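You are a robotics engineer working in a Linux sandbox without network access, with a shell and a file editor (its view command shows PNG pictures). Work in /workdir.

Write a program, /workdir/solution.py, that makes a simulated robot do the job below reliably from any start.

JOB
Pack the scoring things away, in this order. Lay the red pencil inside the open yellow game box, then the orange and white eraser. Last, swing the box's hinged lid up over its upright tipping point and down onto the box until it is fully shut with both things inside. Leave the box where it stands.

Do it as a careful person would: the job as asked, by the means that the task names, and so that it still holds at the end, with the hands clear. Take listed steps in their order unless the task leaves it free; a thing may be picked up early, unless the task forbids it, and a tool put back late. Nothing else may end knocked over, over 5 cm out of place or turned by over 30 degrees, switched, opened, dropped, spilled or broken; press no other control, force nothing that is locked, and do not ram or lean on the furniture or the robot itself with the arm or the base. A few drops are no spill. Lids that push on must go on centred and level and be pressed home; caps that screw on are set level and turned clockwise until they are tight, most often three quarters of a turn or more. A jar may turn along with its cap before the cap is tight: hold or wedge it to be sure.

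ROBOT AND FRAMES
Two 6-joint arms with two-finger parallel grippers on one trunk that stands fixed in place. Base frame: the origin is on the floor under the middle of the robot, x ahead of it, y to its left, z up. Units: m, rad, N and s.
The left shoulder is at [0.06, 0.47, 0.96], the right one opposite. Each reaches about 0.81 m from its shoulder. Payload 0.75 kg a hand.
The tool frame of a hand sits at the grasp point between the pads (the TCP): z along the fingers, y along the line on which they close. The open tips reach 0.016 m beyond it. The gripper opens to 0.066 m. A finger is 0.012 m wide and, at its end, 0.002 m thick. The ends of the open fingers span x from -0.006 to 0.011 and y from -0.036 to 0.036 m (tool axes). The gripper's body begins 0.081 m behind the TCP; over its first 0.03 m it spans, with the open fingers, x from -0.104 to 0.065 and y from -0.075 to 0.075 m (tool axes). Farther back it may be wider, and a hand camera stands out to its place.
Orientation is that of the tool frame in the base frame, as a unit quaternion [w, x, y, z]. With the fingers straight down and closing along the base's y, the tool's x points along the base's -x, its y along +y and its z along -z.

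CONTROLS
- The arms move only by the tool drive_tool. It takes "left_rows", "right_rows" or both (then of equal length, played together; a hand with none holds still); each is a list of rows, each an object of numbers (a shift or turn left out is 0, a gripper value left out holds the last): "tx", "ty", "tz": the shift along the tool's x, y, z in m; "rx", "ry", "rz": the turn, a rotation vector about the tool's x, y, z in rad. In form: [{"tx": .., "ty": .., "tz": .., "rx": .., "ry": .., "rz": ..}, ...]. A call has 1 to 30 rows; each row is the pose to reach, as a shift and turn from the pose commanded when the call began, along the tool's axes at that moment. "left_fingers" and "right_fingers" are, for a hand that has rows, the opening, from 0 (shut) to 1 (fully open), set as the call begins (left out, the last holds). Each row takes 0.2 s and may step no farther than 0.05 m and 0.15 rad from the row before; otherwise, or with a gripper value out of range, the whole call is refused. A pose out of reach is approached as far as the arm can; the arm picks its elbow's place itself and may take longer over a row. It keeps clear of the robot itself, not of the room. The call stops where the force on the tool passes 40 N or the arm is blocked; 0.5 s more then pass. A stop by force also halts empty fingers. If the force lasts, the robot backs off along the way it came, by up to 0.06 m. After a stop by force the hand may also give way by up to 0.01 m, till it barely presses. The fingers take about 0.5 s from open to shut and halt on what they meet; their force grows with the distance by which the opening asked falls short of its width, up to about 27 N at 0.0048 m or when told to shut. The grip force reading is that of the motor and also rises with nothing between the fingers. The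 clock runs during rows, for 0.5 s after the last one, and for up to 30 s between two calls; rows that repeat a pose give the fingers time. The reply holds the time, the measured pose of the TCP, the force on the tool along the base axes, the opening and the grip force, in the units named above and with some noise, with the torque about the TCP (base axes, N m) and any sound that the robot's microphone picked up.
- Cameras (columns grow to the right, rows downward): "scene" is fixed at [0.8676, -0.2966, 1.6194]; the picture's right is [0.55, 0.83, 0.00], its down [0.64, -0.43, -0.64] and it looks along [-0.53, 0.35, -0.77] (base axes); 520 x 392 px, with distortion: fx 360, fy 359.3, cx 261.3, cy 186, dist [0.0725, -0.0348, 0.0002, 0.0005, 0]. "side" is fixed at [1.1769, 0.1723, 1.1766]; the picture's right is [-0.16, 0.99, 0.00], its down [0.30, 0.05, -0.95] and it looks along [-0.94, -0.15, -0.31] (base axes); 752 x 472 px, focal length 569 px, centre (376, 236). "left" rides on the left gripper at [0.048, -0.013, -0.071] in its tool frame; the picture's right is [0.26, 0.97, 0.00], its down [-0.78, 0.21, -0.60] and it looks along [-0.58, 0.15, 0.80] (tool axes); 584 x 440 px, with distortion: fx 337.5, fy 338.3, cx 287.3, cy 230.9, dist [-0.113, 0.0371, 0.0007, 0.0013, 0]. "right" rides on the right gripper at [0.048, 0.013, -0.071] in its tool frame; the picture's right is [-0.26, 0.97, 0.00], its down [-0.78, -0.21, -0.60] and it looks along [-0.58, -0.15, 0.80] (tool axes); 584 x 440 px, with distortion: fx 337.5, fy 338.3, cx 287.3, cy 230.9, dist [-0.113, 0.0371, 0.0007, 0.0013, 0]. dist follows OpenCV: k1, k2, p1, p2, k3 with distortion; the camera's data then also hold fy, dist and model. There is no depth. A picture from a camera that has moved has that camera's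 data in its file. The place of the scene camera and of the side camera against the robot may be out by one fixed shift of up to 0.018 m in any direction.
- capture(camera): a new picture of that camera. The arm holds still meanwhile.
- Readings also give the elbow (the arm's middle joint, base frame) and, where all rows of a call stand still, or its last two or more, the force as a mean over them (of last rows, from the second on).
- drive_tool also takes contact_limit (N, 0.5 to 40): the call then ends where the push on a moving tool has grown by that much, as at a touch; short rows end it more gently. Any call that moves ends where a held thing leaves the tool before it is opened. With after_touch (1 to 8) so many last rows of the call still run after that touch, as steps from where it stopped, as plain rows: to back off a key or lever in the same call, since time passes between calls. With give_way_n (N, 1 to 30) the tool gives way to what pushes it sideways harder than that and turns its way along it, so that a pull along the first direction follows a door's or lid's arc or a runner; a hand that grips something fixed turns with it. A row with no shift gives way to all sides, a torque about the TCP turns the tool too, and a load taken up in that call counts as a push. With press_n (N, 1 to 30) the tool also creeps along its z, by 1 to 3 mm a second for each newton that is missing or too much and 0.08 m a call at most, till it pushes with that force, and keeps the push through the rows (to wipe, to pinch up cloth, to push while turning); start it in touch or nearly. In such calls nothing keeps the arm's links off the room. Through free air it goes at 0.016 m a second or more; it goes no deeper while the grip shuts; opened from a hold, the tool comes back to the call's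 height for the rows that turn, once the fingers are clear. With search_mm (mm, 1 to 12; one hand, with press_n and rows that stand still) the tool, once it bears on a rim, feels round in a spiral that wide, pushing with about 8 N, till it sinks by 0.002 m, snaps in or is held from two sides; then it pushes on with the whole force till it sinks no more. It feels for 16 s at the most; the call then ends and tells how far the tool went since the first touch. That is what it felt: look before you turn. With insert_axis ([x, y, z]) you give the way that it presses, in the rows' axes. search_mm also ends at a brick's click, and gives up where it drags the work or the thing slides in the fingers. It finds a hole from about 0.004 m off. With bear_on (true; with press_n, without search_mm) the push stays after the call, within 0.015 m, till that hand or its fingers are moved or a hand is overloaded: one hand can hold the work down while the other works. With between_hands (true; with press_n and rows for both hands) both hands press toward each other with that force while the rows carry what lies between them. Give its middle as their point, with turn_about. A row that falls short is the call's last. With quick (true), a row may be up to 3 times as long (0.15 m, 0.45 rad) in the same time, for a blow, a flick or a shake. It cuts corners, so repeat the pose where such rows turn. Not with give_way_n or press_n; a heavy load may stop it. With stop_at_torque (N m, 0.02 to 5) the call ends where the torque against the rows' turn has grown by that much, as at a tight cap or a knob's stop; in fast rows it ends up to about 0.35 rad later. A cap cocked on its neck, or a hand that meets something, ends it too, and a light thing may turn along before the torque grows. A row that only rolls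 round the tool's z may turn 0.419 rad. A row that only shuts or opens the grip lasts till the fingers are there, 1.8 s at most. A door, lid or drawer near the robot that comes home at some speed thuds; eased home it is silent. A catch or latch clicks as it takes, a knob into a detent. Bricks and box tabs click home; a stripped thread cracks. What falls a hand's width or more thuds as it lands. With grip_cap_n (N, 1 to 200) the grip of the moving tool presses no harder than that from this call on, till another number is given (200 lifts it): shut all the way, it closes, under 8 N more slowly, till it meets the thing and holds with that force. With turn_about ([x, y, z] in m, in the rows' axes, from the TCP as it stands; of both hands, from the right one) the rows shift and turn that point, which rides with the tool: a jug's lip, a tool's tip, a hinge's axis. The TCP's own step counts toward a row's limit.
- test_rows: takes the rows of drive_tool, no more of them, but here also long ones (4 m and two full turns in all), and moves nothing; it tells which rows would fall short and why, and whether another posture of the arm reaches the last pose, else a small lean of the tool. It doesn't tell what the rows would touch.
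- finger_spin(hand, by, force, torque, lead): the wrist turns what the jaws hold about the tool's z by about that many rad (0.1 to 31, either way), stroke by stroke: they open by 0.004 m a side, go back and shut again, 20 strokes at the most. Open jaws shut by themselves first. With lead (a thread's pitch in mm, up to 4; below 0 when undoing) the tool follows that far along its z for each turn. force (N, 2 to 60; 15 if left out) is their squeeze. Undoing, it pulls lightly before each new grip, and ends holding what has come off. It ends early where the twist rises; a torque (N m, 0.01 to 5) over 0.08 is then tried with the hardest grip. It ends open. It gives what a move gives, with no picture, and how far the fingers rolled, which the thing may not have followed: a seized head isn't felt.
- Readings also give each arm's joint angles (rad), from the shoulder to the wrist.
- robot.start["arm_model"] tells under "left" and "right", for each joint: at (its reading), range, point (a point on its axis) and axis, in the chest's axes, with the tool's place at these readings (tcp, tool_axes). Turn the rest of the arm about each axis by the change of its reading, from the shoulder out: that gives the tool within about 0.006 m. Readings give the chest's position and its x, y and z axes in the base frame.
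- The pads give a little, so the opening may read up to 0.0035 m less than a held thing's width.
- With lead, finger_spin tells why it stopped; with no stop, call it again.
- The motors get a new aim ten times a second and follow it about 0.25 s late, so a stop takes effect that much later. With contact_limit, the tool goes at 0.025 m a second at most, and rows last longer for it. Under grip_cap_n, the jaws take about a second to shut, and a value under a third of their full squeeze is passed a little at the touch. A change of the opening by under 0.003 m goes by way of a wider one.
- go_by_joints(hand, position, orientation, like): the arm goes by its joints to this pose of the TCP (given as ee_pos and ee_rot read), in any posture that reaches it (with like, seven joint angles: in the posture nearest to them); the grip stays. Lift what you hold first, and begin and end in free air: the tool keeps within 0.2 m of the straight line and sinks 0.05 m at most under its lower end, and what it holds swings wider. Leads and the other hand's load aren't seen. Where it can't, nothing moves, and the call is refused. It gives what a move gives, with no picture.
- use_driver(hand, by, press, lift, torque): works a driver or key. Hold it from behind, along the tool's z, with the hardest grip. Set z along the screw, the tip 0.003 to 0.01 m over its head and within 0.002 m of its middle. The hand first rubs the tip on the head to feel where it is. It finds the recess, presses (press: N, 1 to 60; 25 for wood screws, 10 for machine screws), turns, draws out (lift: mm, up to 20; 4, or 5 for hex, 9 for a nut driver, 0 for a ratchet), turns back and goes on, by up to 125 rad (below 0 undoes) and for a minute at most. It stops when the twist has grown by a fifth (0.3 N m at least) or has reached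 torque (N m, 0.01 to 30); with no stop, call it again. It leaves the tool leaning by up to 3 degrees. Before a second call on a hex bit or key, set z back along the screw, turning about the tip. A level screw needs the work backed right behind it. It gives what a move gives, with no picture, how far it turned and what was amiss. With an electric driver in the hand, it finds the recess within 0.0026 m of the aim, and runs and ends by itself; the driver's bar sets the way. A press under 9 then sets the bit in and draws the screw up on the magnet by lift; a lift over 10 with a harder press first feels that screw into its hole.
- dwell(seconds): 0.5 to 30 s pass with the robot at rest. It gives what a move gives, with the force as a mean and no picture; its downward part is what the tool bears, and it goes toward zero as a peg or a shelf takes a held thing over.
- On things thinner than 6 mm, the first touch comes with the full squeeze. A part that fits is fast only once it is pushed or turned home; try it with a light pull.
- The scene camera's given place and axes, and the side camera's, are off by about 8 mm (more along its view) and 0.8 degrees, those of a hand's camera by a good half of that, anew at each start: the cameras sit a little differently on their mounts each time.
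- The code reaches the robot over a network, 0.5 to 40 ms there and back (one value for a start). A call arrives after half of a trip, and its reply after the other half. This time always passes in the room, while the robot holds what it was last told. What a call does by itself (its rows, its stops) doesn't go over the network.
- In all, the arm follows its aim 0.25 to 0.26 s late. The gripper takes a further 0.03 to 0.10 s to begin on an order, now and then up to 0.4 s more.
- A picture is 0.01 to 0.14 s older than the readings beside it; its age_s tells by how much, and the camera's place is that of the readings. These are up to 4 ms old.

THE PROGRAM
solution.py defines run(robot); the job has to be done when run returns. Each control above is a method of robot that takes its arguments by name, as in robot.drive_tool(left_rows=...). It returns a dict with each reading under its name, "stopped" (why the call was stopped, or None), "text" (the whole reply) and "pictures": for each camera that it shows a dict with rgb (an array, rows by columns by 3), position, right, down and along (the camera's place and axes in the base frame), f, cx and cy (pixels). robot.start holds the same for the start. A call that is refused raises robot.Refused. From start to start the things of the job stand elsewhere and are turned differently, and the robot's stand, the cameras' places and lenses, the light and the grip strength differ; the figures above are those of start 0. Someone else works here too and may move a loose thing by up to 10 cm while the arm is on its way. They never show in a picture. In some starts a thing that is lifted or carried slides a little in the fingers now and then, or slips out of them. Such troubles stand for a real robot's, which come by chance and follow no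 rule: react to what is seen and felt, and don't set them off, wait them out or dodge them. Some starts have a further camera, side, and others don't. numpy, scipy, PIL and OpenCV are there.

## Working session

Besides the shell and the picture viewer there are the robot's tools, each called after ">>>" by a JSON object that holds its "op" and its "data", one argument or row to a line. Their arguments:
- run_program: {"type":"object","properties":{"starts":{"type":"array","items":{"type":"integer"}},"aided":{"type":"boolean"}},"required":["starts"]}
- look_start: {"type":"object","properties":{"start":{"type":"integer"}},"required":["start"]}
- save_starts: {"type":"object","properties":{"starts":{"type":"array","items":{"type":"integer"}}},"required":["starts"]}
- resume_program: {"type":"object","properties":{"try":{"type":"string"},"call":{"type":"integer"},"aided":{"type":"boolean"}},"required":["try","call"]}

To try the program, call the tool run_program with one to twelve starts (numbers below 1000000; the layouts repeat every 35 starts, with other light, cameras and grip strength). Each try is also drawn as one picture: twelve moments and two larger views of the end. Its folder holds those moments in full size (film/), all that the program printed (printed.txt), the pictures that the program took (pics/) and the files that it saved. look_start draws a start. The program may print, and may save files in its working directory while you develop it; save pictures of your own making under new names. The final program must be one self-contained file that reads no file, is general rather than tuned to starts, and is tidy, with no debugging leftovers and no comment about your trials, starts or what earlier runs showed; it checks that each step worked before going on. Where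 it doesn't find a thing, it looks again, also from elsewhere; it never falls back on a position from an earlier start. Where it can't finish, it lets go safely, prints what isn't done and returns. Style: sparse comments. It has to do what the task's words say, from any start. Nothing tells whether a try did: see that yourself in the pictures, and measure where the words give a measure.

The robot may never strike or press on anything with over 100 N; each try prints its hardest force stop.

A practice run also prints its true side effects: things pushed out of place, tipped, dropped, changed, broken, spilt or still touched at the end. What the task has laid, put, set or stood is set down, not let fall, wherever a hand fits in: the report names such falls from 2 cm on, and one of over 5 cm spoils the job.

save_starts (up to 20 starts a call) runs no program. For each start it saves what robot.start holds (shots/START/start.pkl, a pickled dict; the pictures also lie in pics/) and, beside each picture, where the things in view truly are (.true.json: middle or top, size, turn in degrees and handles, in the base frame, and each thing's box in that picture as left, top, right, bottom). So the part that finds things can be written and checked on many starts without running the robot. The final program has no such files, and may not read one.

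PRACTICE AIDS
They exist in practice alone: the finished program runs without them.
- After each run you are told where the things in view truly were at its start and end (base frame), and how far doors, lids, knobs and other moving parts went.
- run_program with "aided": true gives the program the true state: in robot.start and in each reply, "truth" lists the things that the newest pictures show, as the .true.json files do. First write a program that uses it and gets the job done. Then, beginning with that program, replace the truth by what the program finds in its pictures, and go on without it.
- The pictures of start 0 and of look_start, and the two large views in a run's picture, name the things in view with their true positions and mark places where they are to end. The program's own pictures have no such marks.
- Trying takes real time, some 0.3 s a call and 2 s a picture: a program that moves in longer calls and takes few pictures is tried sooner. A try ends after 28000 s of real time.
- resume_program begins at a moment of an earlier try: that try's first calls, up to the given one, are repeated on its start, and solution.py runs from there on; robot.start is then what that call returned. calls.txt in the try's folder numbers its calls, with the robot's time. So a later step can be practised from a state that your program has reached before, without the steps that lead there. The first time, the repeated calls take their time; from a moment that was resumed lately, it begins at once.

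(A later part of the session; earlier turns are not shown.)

```bash
cd /workdir; cat src/e_world.py src/f_things.py
```

```text
class World:
    """Kalman estimate of the box, its lid, and the errors of the cameras and the arms' joints."""

    SLOTS = {"box": np.arange(4), "scene": np.arange(4, 10), "side": np.arange(10, 16),
             "left": np.arange(16, 28), "right": np.arange(28, 40)}

    def __init__(self, chains):
        self.chains, self.rng = chains, np.random.default_rng(0)
        self.glasses, self.evidence, self.laid = [], {}, {}
        # Daring rises from 0 to 1 while a step finds no room: margins shrink, and faint signs of a glass count for less.
        self.daring = 0.0
        self.x = np.zeros(40)
        self.x[3] = WIDE_OPEN
        fixed = [0.01] * 3 + [0.011] * 3
        arm = [0.02, 0.015, 0.015, 0.05, 0.035, 0.035] + [0.006] * 3 + [0.004] * 3
        self.P = np.diag(np.square([0.015, 0.015, 0.06, 0.04] + 2 * fixed + 2 * arm))
        for side, chain in chains.items():
            # Over the table, the fingertips lie within some millimetres of their reading.
            q = chain.ik(aimed(-UP, [0, 1, 0], [0.45, 0.2 * SIDES[side], TABLE + 0.05]))[0]
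            self.correct(self.tip_slope(side, q), np.zeros(3), 0.005)

    @property
    def box(self):
        return flat(*self.x[:3], TABLE)

    @property
    def lid(self):
        return self.x[3]

    def solids(self):
        return wall_slabs(self.box) + lid_slabs(self.box, self.lid)

    def offsets(self, side):
        return self.x[self.SLOTS[side][:6]]

    def tip_slope(self, side, q):
        along, at = self.chains[side].axes(q)
        J = np.zeros((3, 40))
        J[:, self.SLOTS[side][:6]] = np.cross(along, apply(self.chains[side].fk(q), [0, 0, TIP_Z]) - at).T
        return J

    def correct(self, J, error, sigma):
        gain = self.P @ J.T @ np.linalg.inv(J @ self.P @ J.T + sigma ** 2 * np.eye(len(J)))
        self.x, self.P = self.x + gain @ error, self.P - gain @ J @ self.P

    def loosen(self, shift=0.0, turn=0.0, lid=0.0):
        self.P[:4, :4] += np.diag(np.square([shift, shift, turn, lid]))

    def set_box(self, slots, values, sigmas):
        self.x[slots] = values
        self.P[slots, :] = self.P[:, slots] = 0
        self.P[slots, slots] = np.square(sigmas)

    def camera(self, view, x):
        error = x[self.SLOTS[view.name]]
        if view.name not in SIDES:
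            return nudged(view.given, error)
        fk = self.chains[view.name].fk
        return nudged(fk(view.joints + error[:6]) @ inv(fk(view.joints)) @ view.given, error[6:])

    def observe(self, view, tries=4):
        """Takes in what a picture shows of the box and sets the picture's pose. Returns the fit if it is good."""
        def in_box(x):
            return inv(flat(*x[:3], TABLE)) @ self.camera(view, x)

        camera, J = in_box(self.x), np.zeros((7, 40))
        for i in np.r_[0:3, self.SLOTS[view.name]]:
            J[:6, i] = twist_of(inv(camera) @ in_box(self.x + 1e-5 * np.eye(40)[i])) / 1e-5
        J[6, 3] = 1
        noise = [0.009] * 3 + [0.002] * 3 if view.name in SIDES else [0.0015] * 3 + [0.001] * 3
        prior = J @ self.P @ J.T + np.diag(np.square(noise + [0.006]))
        fit = fit_outline(view, camera, self.lid, prior, self.rng, tries)
        good = fit is not None and fit.match > (0.52 if view.name in SIDES else 0.6) and fit.score > 10
        if good:
            gain = self.P @ J.T @ np.linalg.inv(prior)
            self.x, self.P = self.x + gain @ fit.change, self.P - gain @ (prior - fit.spread) @ gain.T
        view.T = self.camera(view, self.x)
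        return fit if good else None

    def try_out(self, views, slots, guesses, sigmas):
        """Keeps the guess at the box's state that fits the pictures best. Returns whether any fits."""
        x, P = self.x, self.P
        best = 40, x, P
        for guess in guesses:
            self.x, self.P = x.copy(), P.copy()
            self.set_box(slots, guess, sigmas)
            score = sum(fit.score for fit in (self.observe(view, 2) for view in views) if fit)
            if score > best[0]:
                best = score, self.x, self.P
        _, self.x, self.P = best
        for view in views:
            view.T = self.camera(view, self.x)
        return self.x is not x

    def find_box(self, views):
        for view in views:
            view.T = self.camera(view, self.x)
        return self.try_out(views, [0, 1, 2], box_candidates(views, self.lid, 6), [0.012, 0.012, 0.05])

    def find_lid(self, views):
        return self.try_out(views, [3], np.r_[self.lid, np.linspace(0, WIDE_OPEN, 14)], 0.07)


# size is the whole thing, with room for its uneven ends; paint is its red or orange part.
Kind = namedtuple("Kind", "name size paint orange openings held")
PENCIL = Kind("pencil", (0.184, 0.008, 0.008), (0.158, 0.0075, 0.007), False, (0.036, 0.024), (0.0025, 0.016))
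ERASER = Kind("eraser", (0.078, 0.022, 0.012), (0.04, 0.022, 0.012), True, (0.05, 0.038), (0.008, 0.046))
Sighting = namedtuple("Sighting", "pose score seen")


def ground(world, xy):
    return TABLE + FLOOR * (inside_by(np.r_[xy[:2], 0], world.box) > 0)


def sight(world, view, pts, T):
    """How well a camera at T shows each point, from 0 to 1."""
    eye = T[..., None, :3, 3]
    distance = np.linalg.norm(eye - pts, axis=-1)
    px, seen = view.sees(pts, T)
    seen &= ~blocked(eye, pts, [(S, half + 0.004) for S, half in world.solids()] + [STAND])
    border = np.minimum(px, [view.w, view.h] - px).min(-1)
    return seen * ramp(border, -20, 40) * ramp((eye - pts)[..., 2] / distance, 0.1, 0.75) * ramp(distance, 1.3, 0.35)


def level_grid(centre, half, step):
    x, y = (np.arange(-round(h / step), round(h / step) + 1) * step for h in half)
    return np.stack(np.broadcast_arrays(x[:, None], y, 0), -1) + centre


GLASS_PLACES = level_grid(np.array([0.57, 0, TABLE]), (0.27, 0.6), 0.009)


def background(img, radius):
    return cv2.medianBlur(np.clip(img * 80 + 100, 0, 255).astype(np.uint8), 2 * radius + 1) / np.float32(80) - 1.25


def mean_over(img, shape):
    return cv2.filter2D(img, -1, (shape / max(shape.sum(), 1)).astype(np.float32), borderType=cv2.BORDER_CONSTANT)


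def match_paint(world, view, kind, centre, half, step, yaws, count=1):
    """Slides the thing's outline over a top view of the red or orange in a picture."""
    eye, centre = view.T[:3, 3], np.r_[centre[:2], ground(world, centre)]
    distance, pts = np.linalg.norm(eye - centre), level_grid(centre, half, step)
    px, seen = view.sees(pts)
    seen &= ~blocked(eye, pts, wall_slabs(world.box) + [(T, h + 0.002) for T, h in lid_slabs(world.box, world.lid)])
    r, g, b = np.moveaxis(lookup(view.log, px), -1, 0)
    excess = r - g - background(np.where(seen, r - g, 0.1), int(0.045 / step))
    full = 0.26 if kind.orange else 0.26 - 0.1 * min(distance, 1)
    red = ramp(excess, 0.06, full)
    if kind.orange:
        paint = red * ramp((g - b) / np.maximum(r - g, 0.2), 0.3, 0.55)
    else:
        # Glare on the lacquer thins its red.
        glare = ramp(g - 4 - background(g - 4, int(0.03 / step)), -0.5, 0) * ramp(g - b, 0.3, 0.15)
        paint = ramp(excess * (1 + glare), 0.06, full)
        paint *= ramp((g - b - background(g - b, int(0.03 / step))) / np.maximum(excess, 0.15), 0.9, 0.5)
        paint = np.maximum(paint, 0.3 * ramp(np.exp(b) - 20, 190, 230))
    # Printed things have other colours close by; so has the hand's own shadow.
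    printed = grown(seen & ((r - g < -0.2) | (g - b < -0.25)), round(0.008 / step)) * (distance > 0.2)
    inner = (seen * (paint - 0.3) / 0.7).astype(np.float32)
    outer = (seen * np.maximum(2.5 * red, 1.5 * printed)).astype(np.float32)
    length, width, height = kind.paint
    patch = level_grid(centre, [length / 2 + 0.05] * 2, step)
    blurred = round((0.002 + distance * 0.006) / step)
    shapes = [blocked(eye, patch, [slab(flat(*centre[:2], yaw, centre[2]), [-length / 2, -width / 2, -1e-4],
                                        [length / 2, width / 2, height])]) for yaw in yaws]
    scores = np.array([mean_over(inner, s) - mean_over(outer, grown(s, blurred + round(0.024 / step)) & ~grown(s, blurred))
                       for s in shapes])
    scores -= 0.05 * np.linalg.norm(pts - centre, axis=-1)
    found = []
    for _ in range(count):
        k, i, j = np.unravel_index(scores.argmax(), scores.shape)
        found.append(Sighting(flat(*pts[i, j, :2], yaws[k], centre[2]), scores[k, i, j],
                              mean_over(seen.astype(np.float32), shapes[k])[i, j]))
        scores[:, np.linalg.norm(pts - pts[i, j], axis=-1) < 0.6 * kind.size[0]] = -1
    return found


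def sightings(world, view, kind, centre=(0.52, 0.0), half=(0.34, 0.64)):
    """Where a picture shows the thing, best first."""
    found = []
    for rough in match_paint(world, view, kind, centre, half, 0.003, np.arange(0, np.pi, np.pi / 30), 2):
        if rough.score > 0.1:
            yaw = np.arctan2(rough.pose[1, 0], rough.pose[0, 0])
            turns = np.arange(0, np.pi, np.pi / 45) if kind.orange else np.linspace(-0.16, 0.16, 13)
            found += match_paint(world, view, kind, rough.pose[:3, 3], [kind.paint[0] / 2 + 0.05] * 2, 0.0015, yaw + turns)
    return sorted((s for s in found if s.score > 0.2), key=lambda s: -s.score)


def merged(leads):
    """Sightings of the same place taken together, best first."""
    kept = []
    for s in sorted(leads, key=lambda s: -s.score):
        if all(gap(s.pose, other.pose)[0] > 0.05 for other in kept):
            kept.append(s._replace(score=sum(other.score for other in leads if gap(s.pose, other.pose)[0] <= 0.05)))
    return sorted((s for s in kept if s.score > 0.3), key=lambda s: -s.score)


def glass_evidence(world, view, places):
    """For each place, how far the picture speaks for a tumbler there: an outline that is darker and bluer inside."""
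    eye = view.T[:3, 3]
    near = unit((eye - places) * [1, 1, 0])[..., None, :]
    across = np.cross(UP, near)
    a, s = np.linspace(-1.3, 1.3, 7)[:, None], np.linspace(0.1, 0.9, 5)[:, None]
    arc, waist = np.cos(a) * near + np.sin(a) * across, GLASS_FOOT + s * (GLASS_R - GLASS_FOOT)
    outline = np.concatenate([GLASS_FOOT * arc - GLASS_H / 2 * UP, GLASS_H / 2 * UP - GLASS_R * arc]
                             + [k * waist * across + (s - 0.5) * GLASS_H * UP for k in (1, -1)], -2)
    middle = places[..., None, :] + GLASS_H / 2 * UP
    (outer, seen), (inner, also) = view.sees(middle + 1.13 * outline), view.sees(middle + 0.87 * outline)
    seen &= also & ~blocked(eye, middle + outline, world.solids()[:-1])
    r, _, b = np.moveaxis(lookup(view.log, outer) - lookup(view.log, inner), -1, 0)
    tinted = ramp(r, 0.02, 0.09) * ramp(r - b, 0, 0.04) * ramp(r, 1.1, 0.8)
    return ((tinted - 0.5) * seen).mean(-1) * 2


def note_glasses(world, view):
    """Adds a picture to the evidence; a fixed camera counts once."""
    new = glass_evidence(world, view, GLASS_PLACES).astype(np.float32)
    new = (2 * cv2.dilate(new, np.ones((3, 3))) + new) / 3
    key = len(world.evidence) if view.name in SIDES else view.name
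    old = world.evidence.get(key, new)
    world.evidence[key] = np.where(np.abs(new) > np.abs(old), new, old)
    total, world.glasses = sum(world.evidence.values()), []
    while total.max() > 0.45 + 0.6 * world.daring:
        world.glasses.append(GLASS_PLACES.reshape(-1, 3)[total.argmax()])
        total[np.linalg.norm(GLASS_PLACES - world.glasses[-1], axis=-1) < 0.09] = 0
```

```bash
cd /workdir; cat src/g_plan.py
```

```text
Room = namedtuple("Room", "spare tips body load")
Grasp = namedtuple("Grasp", "cost pitch opening path grip place", defaults=[None] * 5)
Place = namedtuple("Place", "cost path spot", defaults=[None] * 2)
Route = namedtuple("Route", "cost path")
Swing = namedtuple("Swing", "cost edge flip steps")
JOINT_REACH = np.array([0.5, 0.45, 0.35, 0.16, 0.2, 0.09])
DOWN, NO_LOAD = np.diag([-1.0, 1, -1]), np.zeros((0, 4))
HOVER, CARRY, RELEASE = 0.034, 0.052, 0.01
BITE, PLAY, RIM_GAP = 0.021, 0.009, 0.007
LONG_WAY = 2.2


def thing_balls(kind, T):
    length, width, height = kind.size
    r = height / 2
    x, y = combinations(np.linspace(-1, 1, int(length / 0.014)) * (length / 2 - r), np.unique([r - width / 2, width / 2 - r]))
    return np.c_[apply(T, np.c_[x, y, 0 * x + r]), 0 * x + r]


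def thing_slab(kind, T):
    return slab(T, np.multiply(kind.size, [-0.5, -0.5, 0]), np.multiply(kind.size, [0.5, 0.5, 1]))


def travel(a, b):
    return np.linalg.norm((b - a) * JOINT_REACH, axis=-1)


def dense(path, step=0.008):
    return np.concatenate([np.linspace(a, b, int(travel(a, b) / step) + 2) for a, b in zip(path, path[1:])])


def cheapest_way(nodes, strain, doubt):
    """Route from the first posture to the second. Links are checked only when needed; doubt favours short ones till then."""
    at = strain(nodes)
    nodes, at = nodes[at < np.inf], at[at < np.inf]
    length = travel(nodes[:, None], nodes)
    cost, tried = length * (1 + doubt * length) * (at[:, None] + at) / 2 + 0.03, np.eye(len(nodes), dtype=bool)
    cost[0, 1] = cost[1, 0] = 0.01
    for left in range(250, -1, -1):
        total, after = dijkstra(cost if left else np.where(tried, cost, np.inf), indices=1, return_predecessors=True)
        if total[0] == np.inf:
            break
        path = [0]
        while path[-1] != 1:
            path.append(after[path[-1]])
        fresh = [(i, j) for i, j in zip(path, path[1:]) if not tried[i, j]]
        fresh = fresh or [(i, j) for i in path for j in path if i < j and not tried[i, j]]
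        if not fresh or not left:
            return Route(total[0], dense(nodes[path]))
        for i, j in fresh:
            cost[i, j] = cost[j, i] = length[i, j] * strain(dense(nodes[[i, j]])).mean() + 0.03
            tried[i, j] = tried[j, i] = True
    return Route(np.inf, None)


def levelled(T, like):
    """The nearest poses that differ from the given one only by a level shift and a turn about the vertical."""
    M = T[:, :3, :3] @ like[:3, :3].T
    yaw = np.arctan2(M[:, 1, 0] - M[:, 0, 1], M[:, 0, 0] + M[:, 1, 1])
    return flat(T[:, 0, 3], T[:, 1, 3], yaw, like[2, 3]) @ pose(like[:3, :3], np.zeros(3))


def standing(R, spot, opening):
    """Tool poses with the lowest edge of the fingertips resting at a spot."""
    balls = finger_balls(opening)
    tip = R @ np.array([PAD_X, 0, TIP_Z])
    lowest = (R[..., 2, :] @ balls[:, :3].T - balls[:, 3]).min(-1)
    return pose(R, spot - np.concatenate([tip[..., :2], lowest[..., None]], -1))


def fork(edge, flip, angle, dip, veer, radius, bite=BITE, carry=0.0, out=0.0):
    """Pose in the box's frame, and opening, of fingers that lie loosely astride a side edge of the lid.

    carry 1 puts the edge on the finger inside the lid, -1 on the one outside; out draws the fingers back.
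    """
    L = lid_frame(angle)
    radial, normal, inward = L[..., :3, 0], L[..., :3, 2], np.array([0, -edge, 0])
    z = np.stack(np.broadcast_arrays(np.sin(veer) * np.cos(dip), -edge * np.cos(veer) * np.cos(dip), -np.sin(dip)), -1)
    slant = np.arctan2((z * normal).sum(-1), z @ inward)
    opening = (2 * PLAY + BITE * np.abs(np.tan(slant))) / np.cos(slant)
    deep = bite + opening / 2 * np.abs(np.sin(slant))
    across = (bite - BITE / 2) * np.tan(slant) + carry * PLAY
    tips = (L[..., :3, 3] + np.asarray(radius)[..., None] * radial + (deep - BOX_W / 2)[..., None] * inward
            + across[..., None] * normal)
    back = TIP_Z + out * (deep + opening / 2 * np.abs(np.sin(slant)) + 0.02) / (z @ inward)
    return aimed(z, flip * np.cross(radial, z), tips - back[..., None] * z), opening


def lowest_angle(dip, veer, radius, bite=BITE):
    """The lid's angle when the finger under it is just clear of the tray's rim."""
    from_tip = (bite + 0.012 * np.abs(np.sin(veer))) / (np.cos(dip) * np.cos(veer))
    thickness = (0.0024 + 0.37 * from_tip) * np.hypot(1, np.tan(dip) / np.cos(veer))
    return (RIM_GAP + thickness + BOX_H - HINGE_Z) / radius


class Planner:
    """Chooses postures and paths for one arm. Costs are infinite for what does not fit."""

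    def __init__(self, world, side):
        self.world, self.side, self.chain = world, side, world.chains[side]

    def room(self, Q, opening, load=NO_LOAD, margin=0.008, lid=None):
        """For each posture: the room to spare, the least heights of the fingers (or load) and of the rest, the load's mean height."""
        world = self.world
        T, elbow, wrist = self.chain.links(Q)
        tips, body = np.r_[finger_balls(opening), load], body_balls(self.side, opening)
        limbs, thick = limb_balls(self.chain, elbow, wrist)
        pts = np.concatenate([apply(T, np.r_[tips, body][:, :3]), limbs], -2)
        radii, n = np.r_[tips[:, 3], body[:, 3], thick], len(tips)
        margins = np.r_[np.full(n, margin), 0.005 + 0.07 * np.linalg.norm(body[:, :3], axis=1), 0 * thick + 0.015]
        margins *= 1 - 0.8 * world.daring
        solids = lid_slabs(world.box, world.lid if lid is None else lid) + [STAND]
        solids += [thing_slab(kind, T) for kind, T in world.laid.items()]
        d = np.min([wall_distance(pts, world.box)] + [slab_distance(pts, solid) for solid in solids], 0)
        for glass in world.glasses:
            d = np.minimum(d, post_distance(pts, glass, GLASS_R + 0.01 - 0.012 * world.daring, TABLE + GLASS_H + 0.003))
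        height = pts[..., 2] - TABLE
        d[:, n:] = np.minimum(d[:, n:], height[:, n:])
        d[:, :-10] = np.minimum(d[:, :-10], post_distance(pts[:, :-10], self.chain.shoulder, 0.07, 1.02))
        own = np.linalg.norm(pts[:, n:-12, None] - limbs[:, None, 1:], axis=-1).min(-1)
        d[:, n:-12] = np.minimum(d[:, n:-12], own - 0.015)
        height -= radii
        return Room((d - radii - margins).min(1), height[:, :n].min(1), height[:, n:].min(1),
                    height[:, n - max(len(load), 1):n].mean(1))

    def rate(self, T, opening, **options):
        """Joints for tool poses, and a cost for tight room, joints near their ends and a low hand."""
        Q, slack = self.chain.ik(T)
        cost, ok = np.full(slack.shape, np.inf), slack > 0.08
        if ok.any():
            room = self.room(Q[ok], opening, **options)
            strain = ramp(room.spare, 0.025, 0) ** 2 + ramp(slack[ok], 0.35, 0.08) ** 2 + ramp(room.body, 0.11, 0.02) / 2
            cost[ok] = np.where(room.spare > 0, strain, np.inf)
        return Q, cost

    def rate_lines(self, T, opening, **options):
        """As rate, for short runs of poses along the last axis."""
        Q, cost = self.rate(T, opening, **options)
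        return Q, np.where(np.abs(np.diff(Q, axis=-2)).max((-1, -2)) < 0.45, cost.max(-1), np.inf)

    def route(self, start, goal, opening, load=NO_LOAD, lid=None):
        """Joint path between two postures: high with an empty hand, low with a load."""
        given, rng = self.room(np.array([start, goal]), opening, load, lid=lid), self.world.rng
        least_spare, least_height = min(0, given.spare.min() - 0.002), min(0.024, given.tips.min() - 0.002)

        def strain(Q):
            room = self.room(Q, opening, load, lid=lid)
            height = (np.abs(room.tips - CARRY) + room.load - room.tips) / 0.02 if len(load) else 3 * ramp(room.tips, 0.13, 0.02)
            height += 3 * ramp(room.body, 0.12, 0.04) + 8 * ramp(room.spare, 0.025, -0.005) ** 2
            return np.where((room.spare > least_spare) & (room.tips > least_height), 1 + height, np.inf)

        ends = self.chain.fk(np.array([start, goal]))
        raised = np.concatenate([shifted(ends, h * UP) for h in (0.03, 0.06, 0.1, 0.15)])
        for spread, doubt in ((0.05, 0), (0.1, 2), (0.16, 8), (0.22, 25)):
            share = np.clip(rng.uniform(-0.3, 1.3, (300, 1)), 0, 1)
            noise = rng.normal(size=(300, 6)) * spread * rng.random((300, 1))
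            T = nudged(self.chain.fk(start + share * (goal - start)), noise * [2, 2, 2, 0, 0, 0])
            noise[:, 5] = np.abs(noise[:, 5]) * 2 if spread > 0.1 or not len(load) else noise[:, 5] / 8
            if len(load):
                T[::2] = levelled(T[::2], ends[1])
            Q, slack = self.chain.ik(np.r_[raised, shifted(T, noise[:, 3:])])
            found = cheapest_way(np.r_[[start, goal], Q[slack > 0.08]], strain, doubt)
            if found.cost < np.inf:
                break
        return found

    def vantage(self, view, now, targets, weights, reach, eyes):
        """Posture from which the hand's camera sees most of the weighted targets, away from these eyes, and its merit."""
        rng, n, weights = self.world.rng, 3000, weights / weights.sum()
        mount = inv(self.chain.fk(view.joints)) @ view.given
        focus = targets[rng.choice(len(targets), (n, 3), p=weights)].mean(1)
        turn, rise = rng.uniform(0, 2 * np.pi, n), rng.uniform(0.5, 1.5, n)
        ray = np.c_[np.cos(turn) * np.cos(rise), np.sin(turn) * np.cos(rise), -np.sin(rise)]
        cameras = aimed(ray, rng.normal(size=(n, 3)), focus - ray * rng.uniform(*reach, (n, 1)))
        cameras = nudged(cameras, np.array([-0.2, 0, 0, 0, 0, 0]))
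        Q, cost = self.rate(cameras @ inv(mount), MAX_GAP, margin=0.03)
        cost += 2 * ramp((cameras @ inv(mount))[:, 2, 3] - TABLE, 0.14, 0.06) + 0.5 * travel(now, Q)
        cost += 2 * ramp((cameras @ inv(mount))[:, 2, 2], -0.5, -0.1)
        cost += sum(2 * ramp(np.linalg.norm(cameras[:, :3, 3] - eye, axis=1), 0.2, 0.05) for eye in eyes)
        Q, cameras, cost = Q[cost < np.inf], cameras[cost < np.inf], cost[cost < np.inf]
        if not len(Q):
            return None, -np.inf
        merit = sight(self.world, view, targets, cameras) @ weights - 0.15 * cost
        return Q[merit.argmax()], merit.max()

    def grasps(self, kind, thing, lid=None):
        """Ways to pinch a lying thing, best first; each path runs from the grip up to the hover.

        Fingers that are set askew turn the thing as they close.
        """
        pitches, rolls, spots, found = np.linspace(-0.87, 0.87, 11), [0, 0.17, -0.17], [0] if kind.orange else [0, 0.025, -0.025], []
        if self.world.daring:
            pitches, rolls = np.linspace(-1.05, 1.05, 13), rolls + [0.3, -0.3]
            spots += [0.015, -0.015] if kind.orange else [0.055, -0.055]
        for askew in (0, 0.3, 0.6, 0.8):
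            back, turn, along, pitch, roll, slant = combinations([0, np.pi], np.unique([askew, -askew]), spots, pitches, rolls, [0, 1])
            R = thing[:3, :3] @ axis_rot(2, back + turn) @ axis_rot(0, roll) @ axis_rot(1, pitch) @ DOWN
            way = np.where(slant[:, None], R[:, :, 2] / R[:, 2:, 2], UP)
            bias = 0.8 * pitch ** 2 + 3 * np.abs(roll) + 14 * np.abs(along) + 0.1 * slant + 2 * askew + 4 * askew ** 2
            for narrow, across in enumerate(kind.openings[:1 + (askew < 0.5)]):
                opening = min((across + 0.016 * np.sin(askew)) / np.cos(askew), MAX_GAP)
                G = standing(R, thing[:3, 3] + along[:, None] * thing[:3, 0], opening)
                T = shifted(G[:, None], way[:, None] * np.linspace(0, HOVER, 4)[:, None])
                Q, cost = self.rate_lines(T, opening, lid=lid)
                cost += bias + 0.4 * narrow
                grips = inv(G) @ pose(thing[:3, :3] @ axis_rot(2, back + turn), thing[:3, 3])
                found += [Grasp(cost[i], pitch[i], opening, Q[i], grips[i]) for i in np.flatnonzero(cost < np.inf)]
        return sorted(found, key=lambda grasp: grasp.cost)

    def tray_places(self, kind, grip, roll=0.0, lid=None):
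        """Spots in the tray for a thing held so and rolled about its length, with the paths up from them and their costs."""
        x, y, yaw = combinations(np.linspace(0.04, 0.24, 9), np.linspace(-0.066, 0.066, 7), np.arange(0, 2 * np.pi, np.pi / 12))
        spots = self.world.box @ flat(x, y, yaw, FLOOR)
        pts = apply(spots, thing_balls(kind, np.eye(4))[:, :3])
        free = np.min([inside_by(pts, self.world.box).min(1)]
                      + [slab_distance(pts, thing_slab(other, T)).min(1) - 0.006 for other, T in self.world.laid.items()], 0)
        spots, free, opening = spots[free > 0.022], free[free > 0.022], kind.size[1] + RELEASE
        G = standing(spots[:, :3, :3] @ axis_rot(0, roll) @ grip[:3, :3].T, spots[:, :3, 3], opening)
        G[:, :2, 3] += (spots - G @ grip)[:, :2, 3]
        T = shifted(G[:, None], np.linspace(0, CARRY - FLOOR, 3)[:, None] * UP)
        Q, cost = self.rate_lines(T, opening, load=thing_balls(kind, grip), lid=lid)
        return spots, Q, cost + 1.5 * ramp(free, 0.05, 0.02) + 2 * abs(roll)

    def crowding(self, kind, spots, later):
        """How much harder the thing, at each spot, makes it for this arm to lay a later one."""
        options = [self.tray_places(later, inv(standing(axis_rot(1, pitch) @ DOWN, np.zeros(3), 0)), lid=WIDE_OPEN)
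                   for pitch in (0.45, -0.45)]
        places, cost = options[0][0], np.minimum(options[0][2], options[1][2])
        if cost.min() == np.inf:
            return 0
        pts = apply(places[cost < np.inf], thing_balls(later, np.eye(4))[:, :3])
        extra = cost[cost < np.inf] - cost.min()
        return np.array([extra[slab_distance(pts, thing_slab(kind, T)).min(1) > 0.04].min(initial=2.5) for T in spots])

    def place(self, kind, grip, now, lid=None, later=None):
        """Where in the tray to lay the held thing, leaving room for a later one; the path runs from there up."""
        best, crowding = Place(np.inf), None
        for roll in np.array([0, 1, -1, 2, -2]) * (0.2 if kind.orange else 0.3):
            if best.cost < 1.2 + 3 * abs(roll):
                break
            spots, Q, cost = self.tray_places(kind, grip, roll, lid)
            if crowding is None:
                crowding = sum(Planner(self.world, side).crowding(kind, spots, later) for side in SIDES if later)
            cost += travel(now, Q[:, -1]) + 0.7 * crowding
            if cost.min(initial=np.inf) < best.cost:
                best = Place(cost.min(), Q[cost.argmin()], spots[cost.argmin()])
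        return best

    def table_places(self, kind, grip, origin, now):
        """Spots on the table round the held thing's origin, with the paths up from them and their costs."""
        world, steps = self.world, np.arange(-0.27, 0.28, 0.03)
        x, y, yaw = combinations(origin[0] + steps, origin[1] + steps, np.arange(0, 2 * np.pi, np.pi / 6))
        spots = flat(x, y, yaw, TABLE)
        # However the table's edge runs, a spot lies no nearer to it than the box or the origin does.
        known = np.r_[apply(world.box, [edge[0] for edge in ring(0, BOX_L, BOX_W / 2, 0)]), [origin]]
        inward = axis_rot(2, np.linspace(-0.8, 0.8, 9))[:, :, 0].T
        ok = (spots[:, :3, 3] @ inward > (known @ inward).min(0) - 0.005).all(1)
        ok &= inside_by(apply(spots, thing_balls(kind, np.eye(4))[:, :3]), world.box).max(1) < -0.025
        spots = spots[ok]
        T = shifted((spots @ inv(grip))[:, None], np.linspace(0, CARRY, 3)[:, None] * UP)
        Q, cost = self.rate_lines(T, kind.size[1] + RELEASE, load=thing_balls(kind, grip))
        return spots, Q, cost + 6 * np.linalg.norm(spots[:, :3, 3] - origin, axis=1) + travel(now, Q[:, -1])

    def aside(self, kind, grip, origin, now):
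        """A spot on the table from where one of the arms can take the held thing to the wide open box."""
        spots, Q, cost = self.table_places(kind, grip, origin, now)
        spots, Q, cost = spots[cost < np.inf], Q[cost < np.inf], cost[cost < np.inf]
        planners, best = [Planner(self.world, side) for side in SIDES], Place(np.inf)
        if not len(spots):
            return best
        upright = [standing(spots[:, :3, :3] @ axis_rot(2, back) @ DOWN, spots[:, :3, 3], 0) for back in (0, np.pi)]
        rank = cost + np.min([p.rate(T, kind.openings[0], margin=0.02, lid=WIDE_OPEN)[1] for p in planners for T in upright], 0).clip(0, 3)
        for _ in range(10):
            i = rank.argmin()
            if rank[i] + 1 >= best.cost:
                break
            total = cost[i] + min(p.transfer(kind, spots[i], now, WIDE_OPEN).cost for p in planners)
            if total < best.cost and self.route(now, Q[i, -1], kind.size[1], thing_balls(kind, grip)).cost < LONG_WAY:
                best = Place(total, Q[i], spots[i])
            rank += 1.5 * (np.linalg.norm(spots[:, :3, 3] - spots[i, :3, 3], axis=1) < 0.05)
            rank[i] = np.inf
        return best

    def distinct_grasps(self, kind, thing, lid):
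        """The best grasp of each pitch, best first."""
        return sorted({g.pitch: g for g in self.grasps(kind, thing, lid)[::-1]}.values(), key=lambda g: g.cost)

    def transfer(self, kind, thing, now, lid):
        """The best grasp that also lets this arm lay the thing in the tray; its cost counts both."""
        best = Grasp(np.inf)
        for grasp in self.distinct_grasps(kind, thing, lid):
            if grasp.cost < best.cost - 0.6:
                place = self.place(kind, grasp.grip, grasp.path[-1], lid)
                cost = grasp.cost + place.cost + 0.3 * travel(now, grasp.path[-1])
                if cost < best.cost:
                    best = grasp._replace(cost=cost, place=place)
        if best.place and lid < LEANING:
            load = thing_balls(kind, best.grip)
            if self.route(best.path[-1], best.place.path[-1], kind.size[1], load, lid).cost > LONG_WAY:
                return Grasp(np.inf)
        return best

    def detour(self, kind, thing):
        """A grasp by which this arm can set the thing aside for a second go."""
        for grasp in self.distinct_grasps(kind, thing, None)[:4]:
            place = self.aside(kind, grasp.grip, thing[:3, 3], grasp.path[-1])
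            if place.cost < np.inf:
                return grasp._replace(cost=grasp.cost + place.cost, place=place)
        return Grasp(np.inf)

    def swing(self, start, end):
        """The best way to lead the lid between two angles (end 0: down to the rim); steps hold angle, dip, veer, radius."""
        shapes = np.array(combinations(np.radians([20, 28, 36, 44]), np.radians(range(-42, 43, 14)), [0.12, 0.16, 0.2, 0.24]))
        dip, veer, radius = shapes
        near = (np.abs(shapes[:, :, None] - shapes[:, None]) < np.array([0.15, 0.25, 0.045])[:, None, None]).all(0)
        bias = 0.3 * (dip - 0.6) ** 2 + 0.5 * veer ** 2 + 3 * np.abs(radius - 0.21)
        angles, best = np.linspace(start, end or 0.1, int(abs(start - end) / 0.2) + 2), Swing(np.inf, 0, 0, None)
        for edge, flip in zip(*combinations([1, -1], [1, -1])):
            total, before, trail = None, None, []
            for i, angle in enumerate(angles):
                last = i == len(angles) - 1
                at = lowest_angle(*shapes) + PLAY / radius if last and not end else angle + 0 * dip
                Q, cost = self.rate_fork(edge, flip, at, shapes, i == 0 or last)
                cost += bias + (1.5 * (0.24 - radius) / 0.04 if last and not end else 0)
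                if i:
                    step = travel(before[:, None], Q)
                    sums = total[:, None] + np.where(near & (step < 0.16), 60 * step ** 2, np.inf)
                    trail.append(sums.argmin(0))
                    cost += sums.min(0)
                total, before = cost, Q
                if total.min() == np.inf:
                    break
            if total.min() / len(angles) < best.cost:
                chosen = [total.argmin()]
                for choice in trail[::-1]:
                    chosen.append(choice[chosen[-1]])
                steps = np.c_[angles, shapes.T[chosen[::-1]]]
                steps[-1, 0] = end or lowest_angle(*steps[-1, 1:])
                best = Swing(total.min() / len(angles), edge, flip, steps)
        return best

    def rate_fork(self, edge, flip, angles, shapes, entry):
        """Rates the fingers astride the lid, wherever it lies between them, and on entry also their way in."""
        poses, openings = fork(edge, flip, angles[:, None], *shapes[:, :, None], out=np.array([0, 0.5, 1] if entry else [0, 0]))
        Q, cost = self.chain.ik(self.world.box @ poses[:, 0])[0], np.full(len(angles), np.inf)
        groups = np.c_[np.ceil(openings[:, 0] / 0.004) * 0.004, np.round(angles / 0.01) * 0.01]
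        for opening, angle in np.unique(groups[groups[:, 0] < 0.06], axis=0):
            pick = (groups == [opening, angle]).all(1)
            cost[pick] = self.rate_lines(self.world.box @ poses[pick], opening, margin=0.003, lid=angle)[1]
        return Q, cost

    def press(self, now):
        """Path up from a spot near the front of the shut lid, for the closed fingertips."""
        x, y, yaw, pitch = combinations([0.17, 0.22, 0.26], [-0.07, 0, 0.07], np.arange(0, 2 * np.pi, np.pi / 6), np.linspace(-0.6, 0.6, 7))
        G = standing(axis_rot(2, yaw) @ axis_rot(1, pitch) @ DOWN, apply(self.world.box, np.c_[x, y, 0 * x + HINGE_Z]), 0)
        Q, cost = self.rate_lines(shifted(G[:, None], np.linspace(0.012, 0.06, 4)[:, None] * UP), 0, lid=0)
        cost += pitch ** 2 + 8 * (0.26 - x) + 2 * np.abs(y) + 0.5 * travel(now, Q[:, -1])
        return Place(cost.min(), Q[cost.argmin()], G[cost.argmin()])
```

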